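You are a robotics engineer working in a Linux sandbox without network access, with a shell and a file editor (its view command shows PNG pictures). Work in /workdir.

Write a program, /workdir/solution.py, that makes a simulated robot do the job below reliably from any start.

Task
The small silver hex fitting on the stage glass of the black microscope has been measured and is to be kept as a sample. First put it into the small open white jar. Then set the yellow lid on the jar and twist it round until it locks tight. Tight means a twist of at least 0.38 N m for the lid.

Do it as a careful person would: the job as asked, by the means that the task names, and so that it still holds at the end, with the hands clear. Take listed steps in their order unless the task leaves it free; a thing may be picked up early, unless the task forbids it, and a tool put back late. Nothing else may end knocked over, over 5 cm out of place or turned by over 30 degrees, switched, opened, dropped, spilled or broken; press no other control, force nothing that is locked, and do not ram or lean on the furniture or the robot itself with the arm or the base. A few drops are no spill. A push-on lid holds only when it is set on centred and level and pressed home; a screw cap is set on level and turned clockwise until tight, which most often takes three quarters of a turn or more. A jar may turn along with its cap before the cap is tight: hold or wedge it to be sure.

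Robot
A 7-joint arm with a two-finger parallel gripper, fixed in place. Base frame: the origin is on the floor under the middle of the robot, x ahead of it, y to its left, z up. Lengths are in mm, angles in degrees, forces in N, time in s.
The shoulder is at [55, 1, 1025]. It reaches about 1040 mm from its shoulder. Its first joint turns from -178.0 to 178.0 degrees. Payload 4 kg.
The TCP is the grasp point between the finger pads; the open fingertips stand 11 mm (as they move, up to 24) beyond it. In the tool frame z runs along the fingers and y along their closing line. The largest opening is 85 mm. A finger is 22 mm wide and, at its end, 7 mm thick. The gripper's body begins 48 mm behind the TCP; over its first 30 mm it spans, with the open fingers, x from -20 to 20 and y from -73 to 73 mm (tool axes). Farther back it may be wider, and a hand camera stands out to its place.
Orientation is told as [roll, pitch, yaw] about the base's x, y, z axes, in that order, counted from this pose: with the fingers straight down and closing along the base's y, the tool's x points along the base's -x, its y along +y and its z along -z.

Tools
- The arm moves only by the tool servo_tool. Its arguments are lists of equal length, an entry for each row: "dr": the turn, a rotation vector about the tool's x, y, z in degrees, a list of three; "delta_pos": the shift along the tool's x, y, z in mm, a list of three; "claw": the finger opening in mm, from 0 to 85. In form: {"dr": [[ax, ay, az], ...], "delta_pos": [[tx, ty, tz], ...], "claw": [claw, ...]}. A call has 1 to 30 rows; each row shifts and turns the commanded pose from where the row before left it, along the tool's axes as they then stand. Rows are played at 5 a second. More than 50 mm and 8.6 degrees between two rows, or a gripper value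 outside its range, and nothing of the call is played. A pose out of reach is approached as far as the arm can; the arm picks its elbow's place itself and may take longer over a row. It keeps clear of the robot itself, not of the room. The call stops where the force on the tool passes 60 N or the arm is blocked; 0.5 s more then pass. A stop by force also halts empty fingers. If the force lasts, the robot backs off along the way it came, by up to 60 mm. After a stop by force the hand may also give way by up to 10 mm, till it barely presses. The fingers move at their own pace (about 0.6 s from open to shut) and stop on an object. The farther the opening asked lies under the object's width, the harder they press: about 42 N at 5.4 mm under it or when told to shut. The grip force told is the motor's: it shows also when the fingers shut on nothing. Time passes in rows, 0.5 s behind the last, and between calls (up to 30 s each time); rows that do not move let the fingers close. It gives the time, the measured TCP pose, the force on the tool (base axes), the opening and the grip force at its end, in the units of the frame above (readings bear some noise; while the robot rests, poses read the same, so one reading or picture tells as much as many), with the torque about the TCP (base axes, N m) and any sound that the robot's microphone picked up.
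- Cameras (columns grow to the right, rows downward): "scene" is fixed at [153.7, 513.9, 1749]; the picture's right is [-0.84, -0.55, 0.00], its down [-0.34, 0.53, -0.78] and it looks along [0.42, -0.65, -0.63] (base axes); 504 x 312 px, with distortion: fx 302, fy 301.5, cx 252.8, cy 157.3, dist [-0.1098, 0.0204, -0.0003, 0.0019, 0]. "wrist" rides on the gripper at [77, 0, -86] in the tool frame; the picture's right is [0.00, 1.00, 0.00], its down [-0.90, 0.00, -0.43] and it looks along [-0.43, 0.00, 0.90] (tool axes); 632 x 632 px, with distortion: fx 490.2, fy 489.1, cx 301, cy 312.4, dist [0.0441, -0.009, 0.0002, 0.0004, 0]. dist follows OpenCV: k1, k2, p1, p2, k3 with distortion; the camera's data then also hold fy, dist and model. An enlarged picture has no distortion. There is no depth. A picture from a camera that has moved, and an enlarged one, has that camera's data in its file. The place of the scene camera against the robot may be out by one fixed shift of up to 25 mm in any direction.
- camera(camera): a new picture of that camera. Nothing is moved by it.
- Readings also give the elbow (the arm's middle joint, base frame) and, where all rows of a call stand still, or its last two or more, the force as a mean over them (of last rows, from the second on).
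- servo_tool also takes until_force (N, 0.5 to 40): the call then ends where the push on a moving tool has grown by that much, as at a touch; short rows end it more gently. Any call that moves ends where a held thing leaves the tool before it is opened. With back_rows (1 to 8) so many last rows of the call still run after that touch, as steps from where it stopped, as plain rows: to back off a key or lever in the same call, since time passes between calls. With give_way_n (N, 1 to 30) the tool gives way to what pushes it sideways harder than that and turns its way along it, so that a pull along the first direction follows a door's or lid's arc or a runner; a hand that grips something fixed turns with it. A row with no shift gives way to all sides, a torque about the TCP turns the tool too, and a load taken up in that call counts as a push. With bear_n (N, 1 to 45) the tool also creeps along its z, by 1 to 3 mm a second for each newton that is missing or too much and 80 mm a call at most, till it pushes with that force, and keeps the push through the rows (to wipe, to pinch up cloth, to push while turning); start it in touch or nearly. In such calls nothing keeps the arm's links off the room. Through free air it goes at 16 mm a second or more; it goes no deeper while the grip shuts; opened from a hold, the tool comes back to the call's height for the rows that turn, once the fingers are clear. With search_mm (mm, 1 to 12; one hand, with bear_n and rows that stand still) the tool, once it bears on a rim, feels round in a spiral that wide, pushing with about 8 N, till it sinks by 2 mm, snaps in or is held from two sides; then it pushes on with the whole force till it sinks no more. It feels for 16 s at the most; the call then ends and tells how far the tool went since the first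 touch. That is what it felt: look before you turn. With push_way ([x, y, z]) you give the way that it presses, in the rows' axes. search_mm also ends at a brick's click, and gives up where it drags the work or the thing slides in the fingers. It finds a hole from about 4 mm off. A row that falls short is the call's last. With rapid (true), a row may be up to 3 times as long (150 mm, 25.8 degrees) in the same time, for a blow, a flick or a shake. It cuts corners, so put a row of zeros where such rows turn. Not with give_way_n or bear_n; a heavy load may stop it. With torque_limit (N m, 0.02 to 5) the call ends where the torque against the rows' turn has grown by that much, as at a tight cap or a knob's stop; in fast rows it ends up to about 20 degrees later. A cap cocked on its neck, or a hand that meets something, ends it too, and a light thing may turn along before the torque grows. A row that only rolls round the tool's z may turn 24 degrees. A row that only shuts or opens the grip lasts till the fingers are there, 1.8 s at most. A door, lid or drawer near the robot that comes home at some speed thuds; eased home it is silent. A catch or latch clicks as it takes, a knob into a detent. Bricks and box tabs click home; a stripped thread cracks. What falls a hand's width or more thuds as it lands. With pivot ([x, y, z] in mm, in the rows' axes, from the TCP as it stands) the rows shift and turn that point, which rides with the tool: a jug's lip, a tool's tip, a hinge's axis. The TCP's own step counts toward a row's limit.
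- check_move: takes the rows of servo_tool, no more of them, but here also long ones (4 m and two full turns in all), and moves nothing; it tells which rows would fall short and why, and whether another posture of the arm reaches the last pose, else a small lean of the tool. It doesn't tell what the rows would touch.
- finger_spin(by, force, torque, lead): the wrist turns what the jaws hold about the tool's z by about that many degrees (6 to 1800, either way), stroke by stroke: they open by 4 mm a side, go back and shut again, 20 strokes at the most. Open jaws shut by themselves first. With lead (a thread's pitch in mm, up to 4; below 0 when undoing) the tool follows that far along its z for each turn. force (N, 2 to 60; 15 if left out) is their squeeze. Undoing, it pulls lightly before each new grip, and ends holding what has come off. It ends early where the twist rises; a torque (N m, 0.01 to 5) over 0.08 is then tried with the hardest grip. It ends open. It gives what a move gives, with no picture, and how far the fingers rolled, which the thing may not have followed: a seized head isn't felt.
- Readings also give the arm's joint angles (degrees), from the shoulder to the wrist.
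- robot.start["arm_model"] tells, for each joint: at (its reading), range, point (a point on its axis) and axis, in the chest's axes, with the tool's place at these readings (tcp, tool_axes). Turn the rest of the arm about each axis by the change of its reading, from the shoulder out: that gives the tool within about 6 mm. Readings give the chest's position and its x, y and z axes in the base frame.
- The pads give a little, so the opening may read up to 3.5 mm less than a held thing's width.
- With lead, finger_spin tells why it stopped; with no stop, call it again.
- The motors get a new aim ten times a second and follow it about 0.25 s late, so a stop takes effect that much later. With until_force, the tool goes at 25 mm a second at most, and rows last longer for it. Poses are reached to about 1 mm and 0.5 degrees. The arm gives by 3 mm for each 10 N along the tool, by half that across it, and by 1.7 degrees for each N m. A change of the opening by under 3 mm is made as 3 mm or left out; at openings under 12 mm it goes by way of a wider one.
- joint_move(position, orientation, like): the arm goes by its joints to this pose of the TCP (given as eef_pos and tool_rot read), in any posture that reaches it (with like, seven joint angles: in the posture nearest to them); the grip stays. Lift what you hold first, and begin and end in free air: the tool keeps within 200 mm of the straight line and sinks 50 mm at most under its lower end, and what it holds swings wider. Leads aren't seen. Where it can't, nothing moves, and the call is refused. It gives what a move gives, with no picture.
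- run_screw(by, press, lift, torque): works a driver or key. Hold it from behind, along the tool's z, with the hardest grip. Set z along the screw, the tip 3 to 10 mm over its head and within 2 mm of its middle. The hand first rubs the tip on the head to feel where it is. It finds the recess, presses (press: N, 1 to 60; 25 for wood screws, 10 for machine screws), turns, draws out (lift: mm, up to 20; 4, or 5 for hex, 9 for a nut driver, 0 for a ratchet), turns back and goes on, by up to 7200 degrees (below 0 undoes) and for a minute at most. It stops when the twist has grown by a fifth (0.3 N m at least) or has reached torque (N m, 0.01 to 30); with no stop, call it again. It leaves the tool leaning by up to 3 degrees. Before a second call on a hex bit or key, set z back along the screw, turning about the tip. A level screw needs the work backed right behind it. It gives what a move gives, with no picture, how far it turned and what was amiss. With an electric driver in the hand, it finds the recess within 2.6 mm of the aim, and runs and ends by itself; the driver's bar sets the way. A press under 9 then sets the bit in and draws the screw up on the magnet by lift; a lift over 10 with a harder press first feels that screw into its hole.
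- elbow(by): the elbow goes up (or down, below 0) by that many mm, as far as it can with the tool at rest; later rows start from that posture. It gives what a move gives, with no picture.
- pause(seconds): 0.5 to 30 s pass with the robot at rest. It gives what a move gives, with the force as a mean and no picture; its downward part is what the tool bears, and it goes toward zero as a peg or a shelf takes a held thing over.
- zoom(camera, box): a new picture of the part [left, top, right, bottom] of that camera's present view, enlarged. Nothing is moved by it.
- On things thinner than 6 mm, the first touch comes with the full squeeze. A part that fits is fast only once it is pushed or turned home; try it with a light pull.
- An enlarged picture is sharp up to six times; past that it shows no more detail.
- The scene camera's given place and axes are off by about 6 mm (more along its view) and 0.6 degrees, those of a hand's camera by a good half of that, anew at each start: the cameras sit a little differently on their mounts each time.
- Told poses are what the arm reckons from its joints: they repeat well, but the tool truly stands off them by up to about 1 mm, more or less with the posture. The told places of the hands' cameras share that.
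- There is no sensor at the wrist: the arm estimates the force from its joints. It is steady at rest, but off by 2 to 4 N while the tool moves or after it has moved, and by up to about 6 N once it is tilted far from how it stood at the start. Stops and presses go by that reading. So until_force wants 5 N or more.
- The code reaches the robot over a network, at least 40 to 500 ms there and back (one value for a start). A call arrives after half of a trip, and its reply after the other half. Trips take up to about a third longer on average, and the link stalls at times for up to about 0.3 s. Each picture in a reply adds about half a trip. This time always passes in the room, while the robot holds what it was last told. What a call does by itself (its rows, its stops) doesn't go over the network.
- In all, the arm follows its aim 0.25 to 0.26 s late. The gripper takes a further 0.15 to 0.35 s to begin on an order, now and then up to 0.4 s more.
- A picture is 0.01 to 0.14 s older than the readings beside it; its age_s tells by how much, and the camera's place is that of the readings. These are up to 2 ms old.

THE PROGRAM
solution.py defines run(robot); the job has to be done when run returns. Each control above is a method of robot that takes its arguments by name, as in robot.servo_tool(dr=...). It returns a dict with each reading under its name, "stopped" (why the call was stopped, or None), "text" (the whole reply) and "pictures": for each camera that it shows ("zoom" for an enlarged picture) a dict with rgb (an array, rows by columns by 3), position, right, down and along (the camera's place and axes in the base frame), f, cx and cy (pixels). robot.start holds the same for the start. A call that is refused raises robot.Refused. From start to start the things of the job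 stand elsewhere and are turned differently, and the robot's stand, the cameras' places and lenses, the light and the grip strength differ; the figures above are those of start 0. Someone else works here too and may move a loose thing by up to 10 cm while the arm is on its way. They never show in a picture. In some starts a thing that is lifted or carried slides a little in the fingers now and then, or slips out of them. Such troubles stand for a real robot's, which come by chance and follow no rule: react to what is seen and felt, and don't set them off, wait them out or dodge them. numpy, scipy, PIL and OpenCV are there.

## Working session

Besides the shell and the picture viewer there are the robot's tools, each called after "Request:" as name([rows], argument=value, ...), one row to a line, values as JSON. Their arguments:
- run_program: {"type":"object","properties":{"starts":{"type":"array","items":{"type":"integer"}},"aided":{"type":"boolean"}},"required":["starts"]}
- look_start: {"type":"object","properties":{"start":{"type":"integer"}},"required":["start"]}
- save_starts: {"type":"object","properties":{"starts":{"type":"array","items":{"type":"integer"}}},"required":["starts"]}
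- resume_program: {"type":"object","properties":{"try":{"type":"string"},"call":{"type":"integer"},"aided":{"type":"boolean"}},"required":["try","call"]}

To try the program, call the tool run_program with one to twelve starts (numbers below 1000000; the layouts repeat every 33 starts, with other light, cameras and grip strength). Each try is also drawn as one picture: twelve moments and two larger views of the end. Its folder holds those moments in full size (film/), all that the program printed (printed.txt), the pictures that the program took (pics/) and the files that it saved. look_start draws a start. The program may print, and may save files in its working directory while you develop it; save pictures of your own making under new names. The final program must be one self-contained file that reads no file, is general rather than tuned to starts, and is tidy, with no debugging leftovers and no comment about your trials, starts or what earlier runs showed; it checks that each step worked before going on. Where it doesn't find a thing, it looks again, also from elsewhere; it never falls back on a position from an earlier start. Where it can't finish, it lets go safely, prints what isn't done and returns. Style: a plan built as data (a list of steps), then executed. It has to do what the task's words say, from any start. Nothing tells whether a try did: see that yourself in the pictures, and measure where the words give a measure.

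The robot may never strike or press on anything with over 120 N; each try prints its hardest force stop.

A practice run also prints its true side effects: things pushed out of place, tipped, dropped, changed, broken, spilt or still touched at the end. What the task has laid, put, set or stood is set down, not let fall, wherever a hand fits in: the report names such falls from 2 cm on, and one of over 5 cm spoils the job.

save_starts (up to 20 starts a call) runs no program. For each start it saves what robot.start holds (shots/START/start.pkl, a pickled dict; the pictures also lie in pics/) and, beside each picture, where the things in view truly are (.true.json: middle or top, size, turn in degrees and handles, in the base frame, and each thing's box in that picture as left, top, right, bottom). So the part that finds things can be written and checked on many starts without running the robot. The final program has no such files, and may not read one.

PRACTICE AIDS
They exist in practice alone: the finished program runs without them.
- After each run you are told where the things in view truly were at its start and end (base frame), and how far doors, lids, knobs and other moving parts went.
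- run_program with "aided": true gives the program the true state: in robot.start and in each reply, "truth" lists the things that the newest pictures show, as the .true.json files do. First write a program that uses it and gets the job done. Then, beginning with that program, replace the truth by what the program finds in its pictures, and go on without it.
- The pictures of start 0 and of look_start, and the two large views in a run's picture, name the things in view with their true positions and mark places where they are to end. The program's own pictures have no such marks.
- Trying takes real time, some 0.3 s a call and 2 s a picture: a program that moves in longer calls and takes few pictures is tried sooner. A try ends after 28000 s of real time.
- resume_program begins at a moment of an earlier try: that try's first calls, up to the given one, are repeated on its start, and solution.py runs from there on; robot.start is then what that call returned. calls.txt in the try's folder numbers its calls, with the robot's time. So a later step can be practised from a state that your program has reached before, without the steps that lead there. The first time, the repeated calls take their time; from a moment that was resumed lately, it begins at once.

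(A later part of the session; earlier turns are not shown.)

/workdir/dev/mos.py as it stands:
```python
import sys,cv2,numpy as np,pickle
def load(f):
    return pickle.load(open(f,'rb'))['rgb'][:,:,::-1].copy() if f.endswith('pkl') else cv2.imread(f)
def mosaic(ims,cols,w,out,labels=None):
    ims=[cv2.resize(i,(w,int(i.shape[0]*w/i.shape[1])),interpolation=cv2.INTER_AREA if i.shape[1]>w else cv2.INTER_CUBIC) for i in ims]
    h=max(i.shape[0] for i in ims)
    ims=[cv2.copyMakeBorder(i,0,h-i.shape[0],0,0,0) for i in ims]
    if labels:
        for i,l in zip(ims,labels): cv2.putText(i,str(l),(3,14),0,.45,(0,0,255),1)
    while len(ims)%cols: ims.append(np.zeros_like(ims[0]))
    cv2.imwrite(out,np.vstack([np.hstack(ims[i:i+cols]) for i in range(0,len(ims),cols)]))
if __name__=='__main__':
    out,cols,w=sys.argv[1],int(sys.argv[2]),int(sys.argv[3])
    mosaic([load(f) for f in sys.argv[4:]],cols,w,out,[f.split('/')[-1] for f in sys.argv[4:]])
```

```bash
cd /workdir && cat src/d_job.py; cat dev/harness.py dev/mk.sh dev/l.sh dev/pv.py
```

```text
def hand_at(point, heading, tilt, beyond):
    """The pose that has this point between the fingers, so far beyond the TCP."""
    R = tool(heading, tilt)
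    return Pose(point - beyond * R[:, 2], R)


def drawn_back(pose, back, up=0.0):
    return shifted(pose, UP * up - toward(heading_of(pose.R)) * back)


class Rover:
    """Gets the hand about the microscope, and looks."""

    def __init__(self, robot):
        self.robot, self.arm = robot, Arm(robot)
        self.kinematics = self.arm.kinematics
        self.site, self.mount = None, np.zeros(6)

    def look(self):
        self.arm.rest()
        return View(self.robot.camera(camera="wrist")["pictures"]["wrist"], self.arm.pose, self.arm.gap, self.mount)

    def azimuth(self, point):
        return bearing(point - self.kinematics.shoulder)

    def merit(self, poses, opening, floor=-np.inf, jar=None):
        """Up to 1 where these poses are easy for the arm and leave room round the hand; below 0 where they fail."""
        ease = min(map(self.kinematics.ease, poses))
        return ease if ease < 0 else min(ease, (self.site.clearance(poses, opening, floor, jar) - 3) / 17)

    def best(self, plans, opening, floor=-np.inf, jar=None):
        """The best of these plans, each a cost and a list of poses."""
        rated = [(self.merit(poses, opening, floor, jar), cost, poses) for cost, poses in plans]
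        rated = [(merit - cost, poses) for merit, cost, poses in rated if merit > 0]
        if not rated:
            raise Setback("there is no room for the hand")
        return max(rated, key=lambda plan: plan[0])[1]

    def vantage(self, target, distance, aside=0, tilt=20):
        """A pose that aims the camera at the target, from about this side and tilt."""
        plans = []
        for turn, lean in itertools.product(range(-60, 61, 15), range(-20, 31, 10)):
            R = tool(self.azimuth(target) + aside + turn, tilt + lean)
            pose = Pose(target - R @ (CAMERA + distance * CAMERA_AIM), R)
            plans.append((0.004 * abs(turn) + 0.012 * abs(lean), [pose]))
        return self.best(plans, 85, CLUTTER_Z + 15)[0]

    def hub(self, azimuth, tilt=55):
        """A pose near the robot and high up, clear of the room wherever the microscope stands."""
        return Pose(at(self.kinematics.shoulder + toward(azimuth) * 370, 1300), tool(azimuth, tilt))

    def aloft(self, pose):
        """The pose lifted above the stage and drawn away from the lens."""
        out = at(pose.p - self.site.origin, 0)
        return Pose(at(self.site.origin + unit(out) * max(np.linalg.norm(out), 260), max(pose.p[2], 1220)), pose.R)

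    def is_clear(self, poses):
        """Whether the hand has room on this way, or as much as at its ends."""
        opening = round(self.arm.gap)
        ends = self.site.clearance([poses[0], poses[-1]], opening, CLUTTER_Z)
        return self.site.clearance(poses, opening, CLUTTER_Z) > min(25, ends - 3)

    def can_swing(self, start, end):
        """Whether turning the joints evenly takes the hand on a clear and fairly straight way."""
        path = self.kinematics.path(start, end)
        points = np.array([pose.p for pose in path])
        line = np.linspace(points[0], points[-1], 50)
        stray = np.linalg.norm(points[:, None] - line, axis=-1).min(1).max()
        return stray < 150 and points[:, 2].min() > line[:, 2].min() - 30 and self.is_clear(path)

    def go(self, goal):
        """Bring the empty hand to a pose in free air by the joints, round the microscope."""
        here = self.arm.pose
        up, over = self.aloft(here), self.aloft(goal)
        hubs = [self.hub(self.azimuth(pose.p)) for pose in (here, goal)]
        for route in ([goal], [over, goal], [up, goal], [up, over, goal], [up, hubs[1], goal],
                      [up, hubs[0], over, goal], [up, *hubs, over, goal]):
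            postures = [self.arm.joints] + [self.kinematics.posture(pose) for pose in route]
            if all(map(self.kinematics.reaches, route)) and all(map(self.can_swing, postures, postures[1:])):
                for pose in route:
                    self.arm.swing(pose)
                return
        raise Setback("there is no clear way for the arm")

    def carry(self, goal):
        """Take what the hand holds to a pose in free air on straight lines, round the microscope."""
        here = self.arm.pose
        top = max(here.p[2], goal.p[2])
        above = [Pose(at(pose.p, top), pose.R) for pose in (here, goal)]
        for route in ([goal], above + [goal], [self.aloft(here), self.aloft(goal), goal]):
            if self.is_clear(along([here] + route, 20, 8)) and self.arm.can_reach(route):
                return self.arm.move(*route)
        raise Setback("there is no clear way for the hand")

    def views(self, targets, distance, tilt):
        """Pictures of one target after the other, and then of each from other sides."""
        for aside, target in itertools.product((-25, 35, -80), targets):
            try:
                self.go(self.vantage(target, distance, aside, tilt))
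            except Setback:
                continue
            yield self.look(), target

    def search_counter(self, name, find, guess):
        """Look for a thing where it was last seen, then all over the counter."""
        spots = [self.site.point(x, y, COUNTER_Z) for x, y in COUNTER_SPOTS]
        for view, spot in self.views(spots if guess is None else [guess] + spots, 260, 15):
            found = find(view, spot, 220)
            if found is not None:
                return found
        raise Setback(f"the {name} is not to be seen")


def find_loose_lid(view, near, reach):
    return find_lid(view, near, reach, COUNTER_Z + LID_H)


def find_capped_jar(view, near, reach):
    lid = find_lid(view, near, reach, CAPPED_Z)
    return None if lid is None else at(lid, RIM_Z)


class Job(Rover):
    """The steps of the job, and what is known of the things."""

    def __init__(self, robot):
        super().__init__(robot)
        self.jar = self.jar_home = self.lid = None
        self.capped = False
        self.held = None

    def find_microscope(self):
        self.arm.move(Pose(at(self.arm.pose.p, max(self.arm.pose.p[2], 1200)), self.arm.pose.R))
        shoulder = self.kinematics.shoulder
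        for azimuth in (-15, -55, 25, 65, -95, -35, 5, 45):
            self.arm.swing(self.hub(azimuth, 65))
            first = find_glass(self.look(), shoulder)
            if not first:
                continue
            dip = np.degrees(np.arctan2(1410 - GLASS_Z, apart(first.origin, shoulder) - 330))
            self.arm.swing(self.hub(self.azimuth(first.origin), np.clip(108 - dip, 50, 75)))
            second = find_glass(self.look(), shoulder)
            if second and apart(first.origin, second.origin) < 60:
                self.site = second
                return
        raise Setback("the microscope is not to be seen")

    def survey_counter(self):
        """Calibrate the wrist camera on the counter's grain, and find the jar and the lid."""
        centre, views = self.site.point(*COUNTER_SPOTS[0], COUNTER_Z), []
        for distance, aside, tilt in ((390, 0, 50), (300, -60, 35), (260, 0, 0), (300, 60, 15), (300, -110, 10)):
            try:
                self.go(self.vantage(centre, distance, aside, tilt))
                views.append(self.look())
            except Setback:
                continue
        mount = mount_error(views, centre)
        if mount is None:
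            raise Setback("the views of the counter do not agree")
        self.mount = mount

        def first_seen(find):
            return next((found for found in (find(view, centre, 280) for view in views[::-1]) if found is not None), None)

        self.lid, self.jar = first_seen(find_loose_lid), first_seen(find_jar)
        if self.lid is None:
            self.lid = self.search_counter("lid", find_loose_lid, None)
        if self.jar is None:
            self.jar = self.search_counter("jar", find_jar, None)

    # Holding things

    def take(self, thing, narrowest, widest, name):
        """Shut the fingers on a thing with this pose; they push it to the middle between them."""
        self.arm.grip(0)
        if not narrowest < self.arm.gap < widest:
            raise Setback(f"the fingers did not shut on the {name}")
        across = self.arm.pose.R[:, 1]
        self.hold(shifted(thing, across * (across @ (self.arm.pose.p - thing.p))))

    def hold(self, thing):
        self.held = (self.arm.pose, thing)

    @property
    def thing(self):
        """The pose of what the hand holds."""
        return moved_with(self.arm.pose, *self.held)

    def release(self, opening):
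        self.arm.unload()
        self.arm.grip(opening)
        self.held = None

    # The jar

    def spot_jar(self, view):
        """Update the jar's place from a view; tells whether it stands about where it was thought to."""
        find = find_capped_jar if self.capped else find_jar
        found = find(view, self.jar, 20)
        if found is None:
            found = find(view, self.jar, 130)
        if found is None:
            self.jar = self.search_counter("jar", find, self.jar)
            return False
        shift, self.jar = apart(found, self.jar), found
        return shift < 12

    def side_holds(self, place, heading):
        """Plans to bring the jar to this place from above or take it there, by its top, about this heading."""
        for skew in range(15, 136, 10):
            pose = hand_at(at(place, SIDE_GRIP_Z), self.site.yaw - 90 + skew, SIDE_TILT, 14)
            cost = 0.004 * abs(wrap(heading_of(pose.R) - heading))
            yield cost, [drawn_back(pose, 60, 60), drawn_back(pose, 60), shifted(pose, UP * LIFT), pose]

    def take_jar(self):
        heading = self.site.yaw - 90 + STROKE[0]
        for _ in range(4):
            above, behind, _, grasp = self.best(self.side_holds(self.jar, heading), 66)
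            self.arm.claw = 66
            if np.linalg.norm(self.arm.pose.p - behind.p) > 70:
                self.go(above)
                if not self.spot_jar(self.look()):
                    continue
            self.arm.move(behind, until_force=10)
            if self.spot_jar(self.look()):
                break
            self.arm.move(shifted(self.arm.pose, UP * 60))
        else:
            raise Setback("the jar does not stay in its place")
        if self.jar_home is None:
            self.jar_home = self.jar
        self.arm.settle(hand_at(at(self.jar, SIDE_GRIP_Z), heading_of(grasp.R), SIDE_TILT, 14), until_force=10)
        self.take(Pose(at(self.jar, SIDE_GRIP_Z), np.eye(3)), 38, 50, "jar")

    def bring_jar(self, pose):
        """Carry the jar low over the counter until it hangs just above this pose's place."""
        self.arm.move(shifted(self.arm.pose, UP * LIFT), shifted(pose, UP * LIFT), shifted(pose, UP * 4), step=20)

    def set_jar_down(self):
        if not self.arm.feel(-UP * 14):
            raise Setback("the jar did not come to stand")
        self.jar = at(self.thing.p, RIM_Z)
        self.release(62)

    def move_jar(self, place):
        self.take_jar()
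        self.bring_jar(self.best(self.side_holds(place, heading_of(self.arm.pose.R)), 66)[-1])
        self.set_jar_down()
        self.arm.move(drawn_back(self.arm.pose, 60), drawn_back(self.arm.pose, 60, 60))
        if not self.spot_jar(self.look()):
            raise Setback("the jar does not stand where it was set")

    def room_to_turn(self, place):
        """The merit of turning the hand round and round above a jar at this place."""
        poses = [Pose(at(place, z), tool(heading)) for heading in range(0, 360, 30) for z in (982, 1025)]
        return self.merit(poses, 62)

    def make_room(self):
        """Stand the jar where the hand can turn above it, if it cannot where it stands."""
        if self.room_to_turn(self.jar) > 0.3:
            return
        places = [self.site.point(x, y, RIM_Z) for x in range(-215, -60, 25) for y in range(260, 420, 25)]

        def worth(place):
            way = np.linspace(self.jar, place, 12)
            free = min(apart(point, self.lid) for point in way)
            return min(self.room_to_turn(place), (free - 55) / 60) - 0.001 * apart(place, self.jar)

        self.move_jar(max(places, key=worth))

    # The fitting

    def find_fitting(self):
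        glass = at(self.site.origin, GLASS_Z)
        self.arm.claw = 85
        for view, _ in self.views([glass], 280, 65):
            site = find_glass(view, self.kinematics.shoulder)
            if site and apart(site.origin, glass) < 30 and abs(wrap(site.yaw - self.site.yaw)) < 10:
                self.site = site
            for reach in (95, 200):
                fitting = find_standing_fitting(view, glass, reach)
                if fitting:
                    return fitting
        raise Setback("the fitting is not to be seen")

    def drop_plans(self, start, tilt):
        """Plans to go from this pose to the jar's mouth with the fitting."""
        for turn in range(-60, 91, 15):
            mouth = hand_at(self.jar + UP * (GRIP_ON_STUB - SINK), heading_of(start.R) + turn, tilt, 15)
            sight = drawn_back(mouth, 90, 30)
            over = Pose(at(sight.p, start.p[2]), sight.R)
            cost = 0.002 * abs(turn) + 0.01 * max(0, COUNTER_EDGE + 20 - self.site.local(sight.p)[0])
            yield cost, along([start, over, sight], 70, 20) + [over, sight, mouth]

    def take_fitting(self):
        fitting = self.find_fitting()
        self.arm.claw = 45
        for _ in range(4):
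            stub, plans = fitting.p + UP * GRIP_ON_STUB, []
            for aside, tilt in itertools.product(range(-90, 61, 10), range(50, 76, 5)):
                grasp = hand_at(stub, self.azimuth(stub) + aside, tilt, 15)
                poses = [drawn_back(grasp, 130, 30), drawn_back(grasp, 50, 5), shifted(grasp, UP * 12), grasp]
                plans.append((0.002 * abs(aside + 50) + 0.5 * (aside > 0) + 0.01 * abs(tilt - 62), poses))
            standby, behind, _, grasp = self.best(plans, 45)
            self.go(standby)
            self.arm.move(behind)
            seen = find_standing_fitting(self.look(), fitting.p, 12)
            if seen:
                break
            self.arm.move(standby)
            fitting = self.find_fitting()
        else:
            raise Setback("the fitting does not stay in its place")
        self.arm.settle(shifted(grasp, seen.p - fitting.p), until_force=8)
        self.take(seen, 17, 24, "fitting")
        self.hold(find_standing_fitting(self.look(), seen.p, 4) or seen)
        self.arm.move(shifted(self.arm.pose, UP * 12))
        self.see_fitting(self.look())

    def see_fitting(self, view):
        fitting = find_held_fitting(view, self.thing) if self.arm.gap > 15 else None
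        if fitting is None:
            raise Setback("the fitting is not between the fingers")
        self.hold(fitting)

    def bottle_fitting(self):
        self.take_fitting()
        tilt = np.degrees(np.arccos(-self.arm.pose.R[2, 2]))
        self.arm.move(drawn_back(self.arm.pose, 70, 12))
        for _ in range(4):
            over, sight, _ = self.best(self.drop_plans(self.arm.pose, tilt), 22)[-3:]
            self.arm.move(over, sight)
            view = self.look()
            self.see_fitting(view)
            if not self.spot_jar(view):
                continue
            self.arm.move(standing(self.arm.pose, self.thing, self.jar + UP * 12))
            view = self.look()
            self.see_fitting(view)
            self.arm.settle(standing(self.arm.pose, self.thing, self.jar + UP * 4))
            if jar_shows(view, self.jar) and not self.arm.feel(-UP * (self.thing.p[2] - RIM_Z + SINK)):
                break
            self.arm.move(shifted(self.arm.pose, UP * 25))
        else:
            raise Setback("the fitting does not go into the jar's mouth")
        self.release(32)
        self.look()
        self.arm.claw = 62
        self.arm.move(shifted(self.arm.pose, UP * 70))
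        self.go(self.vantage(at(self.jar, COUNTER_Z), 230, 0, 0))
        self.spot_jar(self.look())

    # The lid

    def upright_plans(self, place, z, heading):
        """Plans to come down on a place with the fingers straight down, having seen it from just beside."""
        for turn in range(-150, 151, 15):
            pose = Pose(at(place, z), tool(self.azimuth(place) + turn))
            cost = 0.002 * abs(wrap(heading_of(pose.R) - heading))
            yield cost, [Pose(at(drawn_back(pose, 45).p, 1030), pose.R), pose]

    def take_lid(self):
        self.arm.claw = 62
        for _ in range(4):
            plans = self.upright_plans(self.lid, LID_GRIP_Z, self.azimuth(self.lid))
            sight, grasp = self.best(plans, 62, jar=self.jar)
            self.go(sight)
            seen = find_loose_lid(self.look(), self.lid, 130)
            if seen is not None and apart(seen, self.lid) < 12:
                break
            self.lid = self.search_counter("lid", find_loose_lid, self.lid) if seen is None else seen
        else:
            raise Setback("the lid does not stay in its place")
        self.lid = seen
        self.arm.move(Pose(at(seen, 975), grasp.R))
        self.arm.settle(Pose(at(seen, LID_GRIP_Z), grasp.R), until_force=8)
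        self.take(Pose(seen, np.eye(3)), 43, 50, "lid")
        self.look()
        self.arm.move(Pose(at(seen, 1030), grasp.R))

    def see_lid(self, view):
        lid = find_held_lid(view, self.thing) if self.arm.gap > 40 else None
        if lid is None:
            raise Setback("the lid is not between the fingers")
        self.hold(lid)

    def set_lid_on(self):
        self.take_lid()
        for _ in range(4):
            self.carry(self.best(self.upright_plans(self.jar, 985, heading_of(self.arm.pose.R)), 48)[0])
            view = self.look()
            self.see_lid(view)
            if not self.spot_jar(view):
                continue
            self.arm.move(standing(self.arm.pose, self.thing, self.jar + UP * (LID_H / 2 + 12)))
            self.see_lid(self.look())
            self.arm.settle(standing(self.arm.pose, self.thing, self.jar + UP * (LID_H / 2 + 3)))
            touched = self.arm.feel(-UP * 20)
            if touched and self.thing.p[2] > RIM_Z + 2:
                self.arm.play([self.arm.pose] * 3, bear_n=10, search_mm=3)
            if touched and self.thing.p[2] < RIM_Z + 2:
                self.capped = True
                return
            self.arm.move(shifted(self.arm.pose, UP * 30))
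        raise Setback("the lid does not go over the jar's neck")

    def roll(self, degrees, **options):
        """Turn the tool clockwise about its own axis."""
        start, rows = self.arm.pose, int(abs(degrees) / 15) + 1
        return self.arm.play([Pose(start.p, start.R @ turned(UP * degrees * k / rows)) for k in range(1, rows + 1)],
                             **options)

    def run_lid_down(self):
        total = 0
        while True:
            stroke = min(self.arm.joints[6] + 160, THREAD - total)
            self.roll(stroke, bear_n=25 if total < 300 else 42)
            total += stroke
            self.jar = at(self.arm.pose.p, RIM_Z)
            self.release(62)
            if total >= THREAD:
                break
            self.roll(-min(160 - self.arm.joints[6], THREAD - total + 5))
            self.arm.settle(Pose(at(self.jar, 983), tool(heading_of(self.arm.pose.R))))
            self.take(Pose(self.jar, np.eye(3)), 43, 50, "lid")
        self.arm.move(shifted(self.arm.pose, UP * 70))

    def wedge_holds(self):
        """Plans for a stroke at the side of the microscope's base: beside it, at its start and at its end."""
        for x in range(-105, -49, 5):
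            poses = [hand_at(self.site.point(x, BASE_SIDE + JAR_R + off, SIDE_GRIP_Z), self.site.yaw - 90 + skew,
                             SIDE_TILT, 14) for off, skew in ((22, STROKE[0]), (0, STROKE[0]), (0, STROKE[1]))]
            yield 0.005 * abs(x + 70), poses

    def twist(self):
        """Press the jar into the corner between the counter and the base and turn the lid; tells the twist."""
        arm, axes = self.arm, self.site.axes
        arm.rest()
        level, tare, twists = arm.pose.R, arm.force, []

        def press(share, turn):
            missing = WEDGE_FORCE * share - (arm.force - tare) @ axes
            R = arm.pose.R @ turned(0.8 * turn_between(arm.pose.R, turned(-UP * turn) @ level))
            lid = self.thing.p - axes @ (0.8 * missing * WEDGE_GIVE)
            goal = Pose(lid + R @ arm.pose.R.T @ (arm.pose.p - self.thing.p), R)
            if arm.play(between(arm.pose, goal, 4.0, 2.0) + [goal] * 2):
                raise Setback("the wedged jar pushed back too hard")
            return arm.torque[2] + np.cross(arm.pose.p - self.thing.p, arm.force - tare)[2] / 1000

        free = [press(0, 0)]
        if not (arm.feel(-axes[:, 1] * 36) and arm.feel(-UP * 12)):
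            raise Setback("the jar does not bear on the base and the counter")
        for share in (0.35, 0.65, 0.95, 1, 1):
            press(share, 0)
        sweep = STROKE[0] - STROKE[1]
        for turn in np.linspace(0, sweep, 6)[1:]:
            twists.append(press(1, turn))
        for share in (0.4, 0, 0):
            press(share, sweep)
        arm.move(shifted(arm.pose, axes @ (0, 22, 4)))
        free.append(press(0, sweep))
        return np.median(twists[-3:]) - np.mean(free)

    def tighten_lid(self):
        twists = []
        while len(twists) < 3:
            self.take_jar()
            self.bring_jar(self.best(self.wedge_holds(), 0)[0])
            twists.append(self.twist())
            self.set_jar_down()
            print("twist", twists)

    def put_jar_back(self):
        x, y, _ = self.site.local(self.jar_home)
        self.move_jar(self.site.point(max(x, COUNTER_EDGE + 42), max(y, BASE_SIDE + JAR_R + 14), RIM_Z))

    def let_go(self):
        """Set down what the hand holds, open it and lift it clear."""
        self.arm.unload()
        if self.held and self.arm.gap > 15:
            self.arm.feel(-UP * 300)
        self.release(min(85, self.arm.gap + 16))
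        self.arm.play(between(self.arm.pose, drawn_back(self.arm.pose, 30, 30), 10, 7), until_force=15)


Step = namedtuple("Step", "name action")

PLAN = [
    Step("find the microscope", Job.find_microscope),
    Step("find the jar and the lid", Job.survey_counter),
    Step("make room round the jar", Job.make_room),
    Step("put the fitting into the jar", Job.bottle_fitting),
    Step("set the lid on the jar", Job.set_lid_on),
    Step("run the lid down its thread", Job.run_lid_down),
    Step("twist the lid tight", Job.tighten_lid),
    Step("put the jar back", Job.put_jar_back),
]


def run(robot):
    job = Job(robot)
    for done, step in enumerate(PLAN):
        for _ in range(ATTEMPTS):
            try:
                step.action(job)
                break
            except (Setback, robot.Refused) as setback:
                print(f"{step.name}: {setback}")
                job.let_go()
        else:
            print("Not done: " + "; ".join(left.name for left in PLAN[done:]))
            return
    print("The fitting is in the jar and the lid is tight.")


import pickle, sys, time, traceback
_run = run
ATTEMPTS = 1
def run(robot):
    sys.stdout = open('log.txt', 'w', buffering=1)
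    np.set_printoptions(precision=1, suppress=True, linewidth=220)
    pics, T, G = [], {}, globals()
    short = {'hex fitting': 'fit', 'yellow-lidded specimen jar': 'jar', 'lid': 'lid'}
    def who(n=3):
        return '<'.join(f.name for f in traceback.extract_stack()[::-1] if f.name not in ('who', 'call', 'look', 'play', '<genexpr>', 'wrapped', 'run', '<module>', '_run_code', '_run_module_as_main'))[:70]
    def note(r):
        for t in r.get('truth') or []: T[t['name']] = t
    def truth(r):
        out = []
        d = {short[t['name']]: t for t in r.get('truth') or [] if t['name'] in short}
        for n, t in d.items(): out.append(f"{n}{[int(v) for v in t['centre']]}y{t.get('yaw'):.0f}t{t.get('tilt')}")
        if 'jar' in d and 'lid' in d and d['lid']['centre'][2] > 950: out.append(f"REL {wrap(d['lid']['yaw'] - d['jar']['yaw']):.0f}")
        return ' '.join(out)
    note(robot.start); print('start', truth(robot.start))
    class Spy:
        start, Refused, n = robot.start, robot.Refused, 0
        def __getattr__(s, name):
            def call(**kw):
                Spy.n += 1
                try: r = getattr(robot, name)(**kw)
                except robot.Refused as e:
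                    print(Spy.n, name, 'REFUSED', str(e)[:150], who()); raise
                if name == 'check_move':
                    if 'would fall short' in r: print(Spy.n, 'check_move SHORT', r['text'][:200].replace('\n', ' '), who())
                elif name == 'camera':
                    note(r); print(Spy.n, f'PIC {len(pics)}', who(), '|', truth(r))
                    pics.append(dict(tag=who(), pic=r['pictures'][kw['camera']], pose=tuple(job[0].arm.pose), truth=r.get('truth'), gap=job[0].arm.gap, mount=job[0].mount if job else None, finds=[]))
                else:
                    R = Rotation.from_euler('xyz', r['tool_rot'], degrees=True).as_matrix() @ TOOL_AT_ZERO
                    extra = [l for l in r['text'].split('\n') if l.split(':')[0] not in ('t', 'eef_pos', 'tool_rot', 'wrist_force', 'mean force', 'ft_torque', 'finger_gap', 'finger_force', 'joint angles', 'elbow', 'chest position', 'chest axes', "joints allow a turn about the tool's z of")]
                    print(Spy.n, f"t{r['t']:.0f}", name[:5], '<'.join(who().split('<')[:3]), np.array(r['eef_pos']), f"h{heading_of(R):.1f} t{np.degrees(np.arccos(np.clip(-R[2,2],-1,1))):.1f} r{np.degrees(R[2,1]):.1f}", 'F', np.array(r['wrist_force']), 'Tz', r['ft_torque'][2], 'g', r['finger_gap'], r['finger_force'], 'q', np.round(r['joint angles']).astype(int), ' '.join(extra)[:130])
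                return r
            return call
    def spy(name):
        f = G[name]
        def wrapped(view, *a):
            t = time.process_time(); r = f(view, *a); v = view[0] if isinstance(view, list) else view
            s = r if not isinstance(r, (Pose, Site)) else (r.origin, round(r.yaw, 1)) if isinstance(r, Site) else (r.p, 'axis', np.degrees(r.R[:2, 2]))
            print('   ', name, s, [round(float(x), 2) for x in getattr(v, 'debug', ())], f'{time.process_time() - t:.1f}s')
            if pics: pics[-1]['finds'].append((name, tuple(r) if isinstance(r, Pose) else (r.origin, r.yaw) if isinstance(r, Site) else r, [tuple(x) if isinstance(x, Pose) else x for x in a]))
            return r
        G[name] = wrapped
    for name in [n for n in G if n.startswith('find_') and n not in ('find_loose_lid', 'find_capped_jar')] + ['mount_error', 'jar_shows']: spy(name)
    job = []; init = Job.__init__
    def keep(self, r): init(self, r); job.append(self)
    Job.__init__ = keep
    try: _run(Spy())
    except Exception: traceback.print_exc(file=sys.stdout)
    finally: pickle.dump((pics, T), open('pics.pkl', 'wb'))
cd /workdir; cat src/*.py "$@" > solution.py; python -m pyflakes solution.py 2>/dev/null; python -c "import ast;ast.parse(open('solution.py').read())"
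# l.sh run [pattern]: compact log
f=$(ls -d /workdir/runs/*$1 | tail -1)/log.txt
grep -v " rest<" $f | sed -E 's/ q \[[^]]*\]//; s/stops so far: [0-9]+, the hardest at [0-9]+ N//; s/stopped in row [0-9]+: the force on the tool changed.*/TOUCH/; s/array//g; s/np.float64//; s/ +/ /g; s/\[ /[/g; s/(servo|joint) //; s/ \| / /' | grep -E "${2:-.}" | cut -c1-${3:-175}
# pv.py run idx... : mosaic of logged pictures
import sys,pickle,glob,cv2
sys.path.insert(0,'/workdir/dev')
from mos import mosaic
r=glob.glob(f'/workdir/runs/*{sys.argv[1]}')[-1]
pics,T=pickle.load(open(r+'/pics.pkl','rb'))
idx=[int(i) for i in sys.argv[2:]] or range(len(pics))
n=len(idx); cols=min(n,4 if n<=12 else 6); w=min(632,1700//cols)
mosaic([pics[i]['pic']['rgb'][:,:,::-1].copy() for i in idx],cols,w,'/workdir/pics/m.png',[f"{i} {pics[i]['tag'][:22]}" for i in idx])
```

View /workdir/start0/pics/000_scene.png

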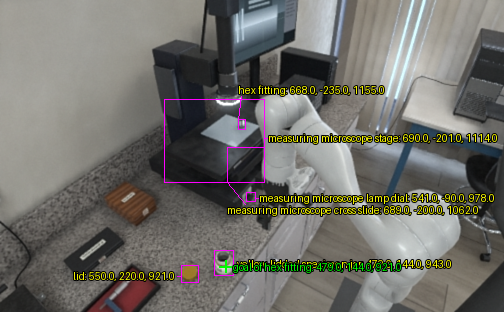

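```bash
cd /workdir && ls runs runs/027_start0 && sh dev/l.sh 027_start0 "." 150 | sed -n '75,175p'; cat dev/base.py; cat dev/lp.py
```

```text
runs:
002_start1
004_start0
005_start0
006_start0
007_start0
008_start0
009_start0
010_start0
011_start0
012_start0
013_start0
014_start0
015_start0
016_start0
017_start0
018_start0
019_start0
020_start0
021_start0
022_start0
023_start14
023_start16
023_start19
023_start2
023_start22
023_start25
023_start29
023_start7
024_start0
025_start0
026_start0
027_start0

runs/027_start0:
calls.txt
film
film.png
log.txt
pics
pics.pkl
printed.txt
solution.py
73 t119 move<take_lid<set_lid_on [552.3 219.7 974.5] h24.1 t0.2 r0.2 F [-0.3 -1. 1.5] Tz -0.13 g 62.3 0.2 
74 t121 move<settle<take_lid [550.4 219.1 935.6] h24.1 t0.3 r-0.3 F [0.8 -1. 0.7] Tz -0.03 g 62.3 0.1 
75 t123 grip<take<take_lid [550.9 219.6 936.1] h24.4 t0.3 r-0.3 F [0.8 -0.9 1.5] Tz -0.08 g 47.1 41.5 
77 PIC 19 take_lid<set_lid_on fit[514, 99, 933]y177t0 jar[514, 95, 943]y166t0 lid[550, 220, 922]y-90t1
78 t126 move<take_lid<set_lid_on [550.7 219.9 1029.6] h23.9 t0.1 r0.1 F [0. -0.3 1. ] Tz -0.02 g 47.1 41.6 
80 t127 move<carry<set_lid_on [475.2 73.6 1030. ] h27.0 t0.1 r-0.1 F [-0.1 -0.8 0.3] Tz -0.09 g 47.1 41.2 
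82 PIC 20 set_lid_on fit[514, 99, 933]y177t0 jar[514, 95, 943]y166t0 lid[475, 74, 1016]y-87t0 REL 107
 find_held_lid (([475.2, 74. , 1014.3]), 'axis', ([-0. , 0.3])) [0.41] 0.2s
 find_jar [514.7 95.1 972. ] [1.38, 0.8] 0.0s
83 t130 move<set_lid_on [515.4 95.8 1006.9] h27.0 t0.5 r-0.5 F [0.1 0.5 0.8] Tz -0.12 g 47.1 41.4 
85 PIC 21 set_lid_on fit[514, 99, 933]y177t0 jar[514, 95, 943]y166t0 lid[515, 96, 993]y-87t1 REL 107
 find_held_lid (([514.6, 95.3, 991.3]), 'axis', ([0. , -0.2])) [0.41] 0.2s
86 t132 move<settle<set_lid_on [515.3 95.9 998.6] h27.0 t0.5 r-0.5 F [-0.1 -2.7 0.8] Tz -0.03 g 47.1 41.1 
87 t134 feel<set_lid_on [515.2 95.9 985. ] h27.0 t0.5 r-0.5 F [0.2 -0.2 0.8] Tz -0.18 g 47.1 41.7 TOUCH
88 t139 roll<run_lid_down [516.4 95.5 982.9] h-148.4 t0.8 r0.6 F [-2.7 -1.4 25.7] Tz -0.02 g 47.1 41.7 
89 t140 unload<release<run_lid_down [516.2 95.8 983. ] h-148.4 t0.6 r0.3 F [1.1 -0.3 12.6] Tz -0.05 g 47.1 41.8 
90 t141 unload<release<run_lid_down [516.2 95.9 983.1] h-148.4 t0.4 r0.2 F [1.5 -0.4 5.7] Tz -0.05 g 47.1 41.9 
91 t143 grip<release<run_lid_down [516.2 95.9 983.2] h-148.4 t0.4 r0.3 F [0.9 -0.9 1.4] Tz -0.04 g 62.1 0.0 
92 t148 roll<run_lid_down [514.8 95.1 981.5] h154.8 t0.3 r0.3 F [1.3 -1.4 1.1] Tz 0.02 g 62.1 0.0 
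93 t149 move<settle<run_lid_down [517.2 95.6 982.1] h154.6 t0.4 r-0.2 F [0.6 -0.2 0.9] Tz 0.03 g 62.1 0.0 
94 t150 move<settle<run_lid_down [516.2 95.7 983.7] h154.6 t0.2 r0.2 F [-0.6 -1.3 1.3] Tz 0.03 g 62.1 0.0 
95 t151 grip<take<run_lid_down [516.3 95.7 983.8] h154.6 t0.2 r0.2 F [-0.4 -1.1 1.3] Tz 0.03 g 46.7 42.0 
96 t159 roll<run_lid_down [518.9 94.1 982.8] h-118.1 t0.4 r-0.4 F [0.5 -3.2 25.2] Tz 0.18 g 46.7 41.4 
97 t160 unload<release<run_lid_down [518.4 94.3 983. ] h-118.2 t0.8 r-0.7 F [2.5 -1.2 14.4] Tz 0.09 g 46.7 41.9 
98 t161 unload<release<run_lid_down [518.2 94.7 982.9] h-118.2 t0.6 r-0.5 F [1.3 -0.9 7.9] Tz 0.09 g 46.7 41.1 
99 t162 unload<release<run_lid_down [517.1 95.1 982.9] h-118.2 t0.4 r-0.4 F [0.8 -0.3 3.2] Tz 0.03 g 46.7 41.7 
100 t163 grip<release<run_lid_down [516.7 94.8 981.8] h-118.2 t0.3 r-0.3 F [1. -0.5 1. ] Tz 0.03 g 62.1 0.0 
101 t168 roll<run_lid_down [516.8 94.9 982.1] h168.7 t0.1 r0.0 F [0.4 -0.7 0.9] Tz -0.03 g 62.1 0.0 
102 t169 move<settle<run_lid_down [519.1 94. 982.9] h168.4 t0.1 r0.0 F [-0.3 1. 0.9] Tz -0.05 g 62.1 0.0 
103 t170 grip<take<run_lid_down [518.9 94.1 982.9] h168.4 t0.1 r-0.1 F [-0.2 0.8 0.7] Tz -0.05 g 47.1 41.7 
104 t178 roll<run_lid_down [524.7 93.5 975.5] h-118.6 t1.4 r-1.2 F [1. -3.1 39.3] Tz 0.13 g 46.7 38.7 
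105 t180 unload<release<run_lid_down [523.7 93.6 975.4] h-118.8 t1.2 r-1.0 F [2.1 -1.9 22.1] Tz -0.12 g 46.7 39.3 
106 t180 unload<release<run_lid_down [521.9 93.5 975.9] h-118.7 t0.9 r-0.8 F [3.9 -1.4 10.9] Tz -0.12 g 46.7 38.6 
107 t181 unload<release<run_lid_down [521.5 93.3 975.9] h-118.7 t0.6 r-0.6 F [2.2 -2. 6.4] Tz -0.17 g 46.7 38.6 
108 t183 grip<release<run_lid_down [521.4 93.3 976. ] h-118.7 t0.6 r-0.6 F [0.9 -2.3 1.2] Tz -0.19 g 62.3 0.1 
109 t184 roll<run_lid_down [520.1 93.2 972.4] h-89.8 t0.1 r0.0 F [0. -2.5 0.9] Tz -0.09 g 62.3 0.0 
110 t185 move<settle<run_lid_down [524.3 92.9 983.9] h-90.1 t0.0 r0.0 F [0.5 -0.8 -0.3] Tz -0.25 g 62.3 0.0 
111 t186 grip<take<run_lid_down [524.6 93.1 983.8] h-90.1 t0.0 r0.0 F [0.3 0.3 0.7] Tz -0.18 g 46.7 41.6 
112 t188 roll<run_lid_down [527.1 92.5 983. ] h-113.6 t0.7 r-0.6 F [-1.3 -3.6 30.8] Tz 0.04 g 46.7 42.0 
113 t189 unload<release<run_lid_down [527.1 92.7 983.2] h-113.9 t0.6 r-0.5 F [2.4 -1.8 15.2] Tz -0.1 g 46.7 41.5 
114 t190 unload<release<run_lid_down [526.9 92.7 983.3] h-113.9 t0.6 r-0.4 F [3. -0.5 8.6] Tz -0.11 g 46.7 41.7 
115 t191 unload<release<run_lid_down [525.4 92.9 983.3] h-113.8 t0.3 r-0.1 F [1.2 -0.4 4.4] Tz -0.06 g 46.7 41.3 
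116 t192 grip<release<run_lid_down [525.2 92.9 981.4] h-113.9 t0.3 r-0.1 F [0. -1.7 0.7] Tz -0.05 g 61.6 0.1 
117 t193 move<run_lid_down [524.3 92.6 1052. ] h-113.8 t0.4 r-0.2 F [0.8 -0.8 0.9] Tz 0.02 g 61.6 0.0 
118 t197 swing<go<take_jar [485.5 152.8 1220.1] h-55.6 t70.0 r0.1 F [0.3 -1.1 -0.1] Tz -0.09 g 61.6 0.0 
119 t199 swing<go<take_jar [485.7 152.8 1034.8] h-55.5 t70.3 r-0.1 F [1.6 0. 1.3] Tz -0.18 g 61.6 0.0 
121 PIC 22 take_jar<tighten_lid fit[525, 87, 933]y35t0 jar[525, 92, 943]y25t0 lid[525, 91, 968]y-119t0 REL -144
 find_lid [523.9 91.7 968.5] [0.8, 0.66] 0.0s
122 t204 move<take_jar<tighten_lid [486.2 152.8 975.4] h-55.5 t69.8 r-0.1 F [0.1 -1.2 0.1] Tz 0.02 g 65.5 0.0 
124 PIC 23 take_jar<tighten_lid fit[525, 87, 933]y35t0 jar[525, 92, 943]y25t0 lid[525, 91, 968]y-119t0 REL -144
 find_lid [523.8 92. 968.5] [0.8, 0.55] 0.0s
125 t208 move<settle<take_jar [516. 103.4 974.8] h-55.9 t69.8 r-0.1 F [1.1 -0.9 -0.4] Tz -0.21 g 65.5 0.0 
126 t209 grip<take<take_jar [515.6 103.1 975.2] h-56.0 t69.8 r0.2 F [1.1 -0.2 -1. ] Tz -0.23 g 47.1 41.6 
127 t212 move<bring_jar<tighten_lid [615.2 36.6 979.4] h-57.4 t70.2 r0.0 F [1.1 -0.6 -1.7] Tz -0.14 g 47.1 41.3 
129 t214 press<twist<tighten_lid [615. 36.4 979.5] h-57.3 t70.1 r0.0 F [0.2 0. -1.6] Tz -0.09 g 47.1 41.6 
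130 t217 feel<twist<tighten_lid [615.4 19.2 979. ] h-57.3 t69.6 r-0.4 F [0.5 0.8 -2.1] Tz -0.15 g 47.1 41.1 TOUCH
131 t219 feel<twist<tighten_lid [615.2 18.3 974.9] h-57.5 t70.2 r-0.2 F [0.5 -1.2 0.7] Tz 0.04 g 47.1 41.6 TOUCH
132 t220 press<twist<tighten_lid [614.7 17.9 975.1] h-57.1 t70.2 r-0.6 F [1.4 5.4 7.6] Tz 0.0 g 47.1 41.4 
133 t222 press<twist<tighten_lid [614.3 17.4 974.8] h-56.5 t70.1 r-0.6 F [3.8 14.1 16.9] Tz 0.05 g 47.1 41.3 
134 t224 press<twist<tighten_lid [613.4 16.8 974.6] h-56.3 t70.3 r-1.1 F [5.8 24.2 26.2] Tz 0.24 g 47.1 41.4 
135 t225 press<twist<tighten_lid [612.4 16.5 974.4] h-56.9 t70.3 r-1.6 F [9.3 29. 29.2] Tz 0.16 g 47.1 41.7 
136 t226 press<twist<tighten_lid [612.1 16.5 974. ] h-57.1 t70.4 r-0.6 F [6.7 32.7 32.2] Tz 0.25 g 47.1 41.5 
137 t227 press<twist<tighten_lid [612.3 15.9 973.4] h-59.7 t70.1 r0.8 F [15. 31.3 31.4] Tz 0.39 g 47.6 41.9 
138 t229 press<twist<tighten_lid [613.4 16. 972.7] h-63.7 t70.2 r0.0 F [11.4 34.5 31.2] Tz 0.3 g 47.6 41.3 
139 t230 press<twist<tighten_lid [614.4 15.9 972.8] h-67.2 t70.3 r-0.1 F [13.6 35. 31. ] Tz 0.24 g 47.1 41.2 
140 t232 press<twist<tighten_lid [615.4 15.9 972.2] h-70.9 t70.1 r0.1 F [13.5 34.5 33.1] Tz 0.28 g 47.1 40.6 
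141 t233 press<twist<tighten_lid [613.1 9.3 967.3] h-76.0 t70.4 r1.2 F [9.1 28.3 26.9] Tz -0.38 g 46.7 39.7 
142 t234 press<twist<tighten_lid [612.9 9.3 967.6] h-76.0 t70.1 r1.1 F [6.8 21.1 16.9] Tz -0.39 g 46.7 39.0 
143 t236 press<twist<tighten_lid [612.5 9.7 968. ] h-76.4 t69.8 r0.7 F [2. 8.3 5.1] Tz -0.22 g 46.7 38.9 
144 t238 press<twist<tighten_lid [612.1 9.8 968. ] h-75.9 t70.0 r0.4 F [1.6 1.5 1.4] Tz -0.41 g 46.7 38.8 
145 t238 move<twist<tighten_lid [613.2 28.5 971.8] h-76.1 t70.1 r0.4 F [2.3 -0.5 -0.2] Tz -0.37 g 46.7 38.9 
146 t240 press<twist<tighten_lid [613. 28.6 972.4] h-75.5 t70.1 r0.4 F [0.8 0.2 -1.3] Tz -0.31 g 46.7 38.7 
147 t241 feel<set_jar_down<tighten_lid [613.3 28.7 968. ] h-75.5 t70.1 r0.4 F [2.3 -1.4 0.5] Tz -0.37 g 46.7 38.7 TOUCH
148 t242 grip<release<set_jar_down [613.3 28.7 967.9] h-75.5 t70.1 r0.4 F [2.1 -1.3 0.1] Tz -0.39 g 62.3 0.1 
twist [(0.08641949824554424)]
149 t245 move<take_jar<tighten_lid [599. 85.8 975.7] h-75.6 t70.0 r-0.0 F [0.7 -0.8 1. ] Tz -0.25 g 66.5 0.2 
151 PIC 24 take_jar<tighten_lid fit[615, 22, 933]y29t0 jar[615, 26, 943]y16t0 lid[615, 26, 968]y-131t0 REL -147
 find_lid [614.1 27.7 968.5] [0.79, 0.52] 0.0s
152 t247 move<take_jar<tighten_lid [598.1 86.6 1035.6] h-75.5 t69.8 r0.0 F [2.1 -0.5 0.6] Tz -0.39 g 66.5 0.0 
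153 t250 move<take_jar<tighten_lid [573. 87.8 974.9] h-55.8 t70.1 r-0.2 F [1.1 -1.3 1.2] Tz -0.21 g 66.5 0.0 
155 PIC 25 take_jar<tighten_lid fit[615, 22, 933]y29t0 jar[615, 26, 943]y16t0 lid[615, 26, 968]y-131t0 REL -147
 find_lid [615.3 24.5 968.5] [0.8, 0.5] 0.0s
156 t255 move<settle<take_jar [607.9 35.7 974.5] h-55.9 t70.1 r0.2 F [0.1 -0.2 -0.3] Tz 0.06 g 66.5 0.1 
157 t256 grip<take<take_jar [607.8 35.9 974.6] h-55.9 t70.1 r0.3 F [0. -0.2 -0.5] Tz 0.04 g 46.7 41.8 
158 t258 move<bring_jar<tighten_lid [615.2 36.1 979.6] h-57.3 t69.9 r-0.2 F [1.2 -0.9 -0.8] Tz -0.32 g 46.7 41.9 
160 t260 press<twist<tighten_lid [615.3 35.6 979.3] h-57.4 t70.0 r-0.2 F [1.3 -1.3 -0.3] Tz -0.33 g 46.7 42.0 
161 t264 feel<twist<tighten_lid [615.3 16.4 979.4] h-57.0 t69.6 r-0.5 F [0.7 0.6 -1.2] Tz -0.45 g 46.7 41.6 TOUCH
162 t265 feel<twist<tighten_lid [615.4 16.3 974.9] h-57.6 t70.1 r0.1 F [1.4 0.5 1.8] Tz -0.44 g 46.7 41.4 TOUCH
163 t266 press<twist<tighten_lid [614.8 15.1 974.4] h-57.0 t70.2 r-0.6 F [-0.4 3.2 8. ] Tz -0.3 g 46.7 42.1 
164 t268 press<twist<tighten_lid [613.9 14.8 974.5] h-56.4 t70.2 r-0.7 F [5.1 13.5 17. ] Tz -0.35 g 46.7 41.7 
165 t270 press<twist<tighten_lid [613.4 14.8 974.2] h-56.6 t70.4 r-1.1 F [7.4 24.1 28.2] Tz -0.31 g 46.7 41.6 
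166 t271 press<twist<tighten_lid [613.1 14.7 974.2] h-56.8 t70.2 r-1.0 F [9.6 28.8 31.7] Tz -0.15 g 46.7 41.8 
167 t272 press<twist<tighten_lid [613.1 14.6 974.2] h-57.1 t70.0 r-0.7 F [11.5 30.8 35.8] Tz 0.04 g 46.7 40.8 
168 t274 press<twist<tighten_lid [612.9 14.4 974.2] h-59.6 t70.0 r-0.9 F [11.9 30. 35. ] Tz 0.27 g 46.7 41.6 
169 t275 press<twist<tighten_lid [613. 14.6 974.1] h-63.2 t70.0 r-0.6 F [10.1 32.8 35.3] Tz 0.61 g 46.7 42.4 
170 t277 press<twist<tighten_lid [613.5 14.9 974.1] h-67.3 t69.9 r-0.3 F [14.2 33.3 32.6] Tz 0.57 g 46.7 41.6 
171 t278 press<twist<tighten_lid [614.3 15.1 973.9] h-71.1 t70.2 r-0.1 F [12.5 33.2 35.5] Tz 0.42 g 46.7 42.0 
172 t279 press<twist<tighten_lid [615.3 14.9 974. ] h-74.3 t70.0 r-0.3 F [15. 35. 34.] Tz 0.29 g 46.7 41.9 
173 t281 press<twist<tighten_lid [616.2 14.9 974.2] h-76.7 t69.9 r0.8 F [11.4 21.9 20.8] Tz 0.0 g 46.7 41.9 
174 t283 press<twist<tighten_lid [616.5 15.4 974.4] h-77.2 t70.2 r1.7 F [5.3 9.9 7.3] Tz -0.4 g 46.7 42.3 
175 t284 press<twist<tighten_lid [615.6 15.4 974.5] h-76.3 t69.9 r0.9 F [1.7 2.9 2.9] Tz -0.52 g 46.7 41.7 
import numpy as np, cv2, pickle
from scipy.spatial.transform import Rotation as Rot
R0=np.diag([-1.,1,-1])
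def rot_of(rpy): return Rot.from_euler('xyz',rpy,degrees=True).as_matrix()@R0
def rpy_of(R): return Rot.from_matrix(R@R0).as_euler('xyz',degrees=True)
def unit(v): v=np.asarray(v,float); return v/np.linalg.norm(v)
def project(pic,P):
    P=np.asarray(P,float); d=P-pic['position']
    z=d@pic['along']; x=d@pic['right']/z; y=d@pic['down']/z
    k=pic.get('dist')
    if k is not None:
        r2=x*x+y*y; g=1+k[0]*r2+k[1]*r2**2+k[4]*r2**3
        x,y=x*g+2*k[2]*x*y+k[3]*(r2+2*x*x), y*g+k[2]*(r2+2*y*y)+2*k[3]*x*y
    return np.stack([pic['cx']+pic['f']*x,pic['cy']+pic.get('fy',pic['f'])*y],-1)
def rays(pic,uv):
    uv=np.asarray(uv,float); K=np.array([[pic['f'],0,pic['cx']],[0,pic.get('fy',pic['f']),pic['cy']],[0,0,1]])
    k=pic.get('dist'); k=np.zeros(5) if k is None else np.asarray(k,float)
    n=cv2.undistortPoints(uv.reshape(-1,1,2),K,k).reshape(uv.shape)
    return n[...,:1]*pic['right']+n[...,1:]*pic['down']+pic['along']
def on_plane(pic,uv,z):
    r=rays(pic,uv); return pic['position']+r*((z-pic['position'][2])/r[...,2:])
def rows_to(p,R,p1,R1,step=40,ang=7.5):
    rv=Rot.from_matrix(R.T@R1).as_rotvec()
    n=int(max(1,np.ceil(np.linalg.norm(p1-p)/step),np.ceil(np.degrees(np.linalg.norm(rv))/ang)))
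    dr=[];dp=[]
    for i in range(n):
        Ri=R@Rot.from_rotvec(rv*i/n).as_matrix()
        dp.append((Ri.T@(p1-p)/n).tolist()); dr.append(np.degrees(rv/n).tolist())
    return dr,dp
def truth(r,name):
    for t in r.get('truth',[]):
        if t['name']==name: return t
def frame(z,xhint):
    z=unit(z); x=unit(np.asarray(xhint,float)-z*np.dot(xhint,z)); return np.column_stack([x,np.cross(z,x),z])
class Arm:
    def __init__(s,robot):
        s.robot=robot; s.last=robot.start; s.claw=85; s.n=0
    @property
    def p(s): return np.array(s.last['eef_pos'])
    @property
    def R(s): return rot_of(s.last['tool_rot'])
    def note(s,r):
        s.last=r; print(r['text'].replace('\n',' | ')); return r
    def go(s,p1,R1=None,step=40,ang=7.5,**kw):
        R1=s.R if R1 is None else R1
        dr,dp=rows_to(s.p,s.R,np.asarray(p1,float),R1,step,ang)
        for i in range(0,len(dr),30):
            r=s.note(s.robot.servo_tool(dr=dr[i:i+30],delta_pos=dp[i:i+30],claw=[s.claw]*len(dr[i:i+30]),**kw))
            if r['stopped']: break
        return r
    def grip(s,c,n=1):
        s.claw=c; return s.note(s.robot.servo_tool(dr=[[0,0,0]]*n,delta_pos=[[0,0,0]]*n,claw=[c]*n))
    def keep(s,pic,name):
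        pickle.dump(pic,open(name+'.pkl','wb')); return pic
    def look(s,name,cam='wrist'):
        return s.keep(s.robot.camera(camera=cam)['pictures'][cam],name)
    def zoom(s,name,cam,box):
        return s.keep(s.robot.zoom(camera=cam,box=[int(b) for b in box])['pictures']['zoom'],name)
def tool(heading,tilt):
    h,t=np.radians([heading,tilt]); f=np.array([np.cos(h),np.sin(h),0]); up=np.array([0,0,1.])
    return frame(f*np.sin(t)-up*np.cos(t), f*np.cos(t)+up*np.sin(t))
from scipy.optimize import least_squares
class Kin:
    def __init__(s,st):
        m=st['arm_model']; s.at=np.array(m['at']); s.rng=np.array(m['range']); c=np.array(st['chest position'])
        s.pt=np.array(m['point'])+c; s.ax=np.array([unit(a) for a in m['axis']]); s.tcp=np.array(m['tcp'])+c; s.R=np.array(m['tool_axes']).T
    def fk(s,q):
        R=np.eye(3);t=np.zeros(3);pts=[]
        Rs=Rot.from_rotvec(s.ax*np.radians(np.asarray(q)-s.at)[:,None]).as_matrix()
        for Ri,p in zip(Rs,s.pt):
            pts.append(R@p+t); t=R@(p-Ri@p)+t; R=R@Ri
        return R@s.tcp+t,R@s.R,np.array(pts)
    def ik(s,p,R,q0):
        def res(q):
            a,B,_=s.fk(q); return np.r_[a-p,5*np.degrees(Rot.from_matrix(B@R.T).as_rotvec()),0.02*q[2],0.002*(q-q0)]
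        r=least_squares(res,np.clip(q0,s.rng[:,0]+3,s.rng[:,1]-3),bounds=(s.rng[:,0]+2,s.rng[:,1]-2))
        return r.x,np.linalg.norm(r.fun[:6])
def setup(robot):
    import sys; sys.stdout=open('log.txt','w',buffering=1)
    a=Arm(robot); k=Kin(robot.start) if 'arm_model' in robot.start else None
    def jm(p1,R1,q0=np.array([5,0,0,90,0,60,0.])):
        p1=np.asarray(p1,float); q=k.ik(p1,R1,q0)[0] if k else q0
        a.note(robot.joint_move(position=p1.tolist(),orientation=rpy_of(R1).tolist(),like=q.tolist()))
    def tr():
        r=robot.camera(camera='scene'); print([(t['name'][:3],t['centre'],t.get('yaw'),t.get('tilt'),t.get('foot_top_z'),t.get('now')) for t in r['truth'] if t['name'][:3] in('hex','yel','lid')]); return r
    return a,jm,tr
def extra(a,robot):
    def turn(d,n,dz=0,**kw):
        r=a.last=robot.servo_tool(dr=[[0,0,d/n]]*n,delta_pos=[[0,0,dz/n]]*n,claw=[a.claw]*n,**kw); return r
    def rel():
        r=robot.camera(camera='scene'); j=truth(r,'yellow-lidded specimen jar'); l=truth(r,'lid')
        if j and l: print('#   jar',j['centre'],j['yaw'],j['tilt'],'lid',l['centre'],l['yaw'],'rel',(l['yaw']-j['yaw']+180)%360-180); return np.array(l['centre'])
    def unload():
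        F=a.R.T@a.last['wrist_force']
        if np.linalg.norm(F)>4: a.last=robot.servo_tool(dr=[[0,0,0]]*2,delta_pos=[(F*[.075,.075,.15]).tolist()]*2,claw=[a.claw]*2)
    return turn,rel,unload
import numpy as np
from scipy.optimize import linprog
# wall at +x, z up, lid turned clockwise (about -z). forces on the jar
def solve(psi,G,Fmax,mu=.25,mp=.55,aw=33,theta=0):
    cols=[];tags=[]
    W=lambda p,f: np.r_[f,np.cross(p,f)]
    z=np.array([0,0,1.])
    t=np.radians(theta); up=np.array([np.sin(t),0,np.cos(t)]); nw=np.array([-np.cos(t),0,np.sin(t)])
    if theta==0:
        for a in np.radians(np.arange(0,360,15)):
            e=np.array([np.cos(a),np.sin(a),0]); cols.append(W(24*e,z+mu*np.cross(z,e))); tags.append('f')
        cols.append(W([28,0,aw],np.array([-1,mu,0]))); tags.append('w')
    else:
        cols.append(W([-25,0,0],up+[0,-mu,0])); tags.append('f')
        cols.append(W([27,0,2],nw+[0,mu,0])); tags.append('w')
    c=np.array([-np.sin(np.radians(psi)),np.cos(np.radians(psi)),0]); s=np.cross(c,z)
    for sg in (1,-1):
        for h in (48,61):
            for a in np.radians(np.arange(0,360,15)):
                cols.append(W(sg*23.5*c+h*z,-sg*c+mp*(np.cos(a)*s+np.sin(a)*z))); tags.append('p')
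    A=np.array(cols).T; tags=np.array(tags); pad=(tags=='p')*1.
    T=A[5]*(1-pad)
    dirs=np.random.RandomState(0).randn(1500,3); dirs/=np.linalg.norm(dirs,axis=1)[:,None]
    r=linprog(-T,A_ub=dirs@(A[:3]*pad),b_ub=np.full(len(dirs),Fmax),A_eq=np.vstack([A,pad]),b_eq=np.r_[np.zeros(6),2*G])
    x=r.x; return round(T@x/1000,3),(A[:3]*pad@x).round(0)
for G in (34,42,50):
    for F in (45,55):
        print(G,F,'tilt45',solve(0,G,F,theta=45))
        for psi in (-60,-45,-30,-15,0,15,30,45,60): print('    psi',psi,solve(psi,G,F))
```

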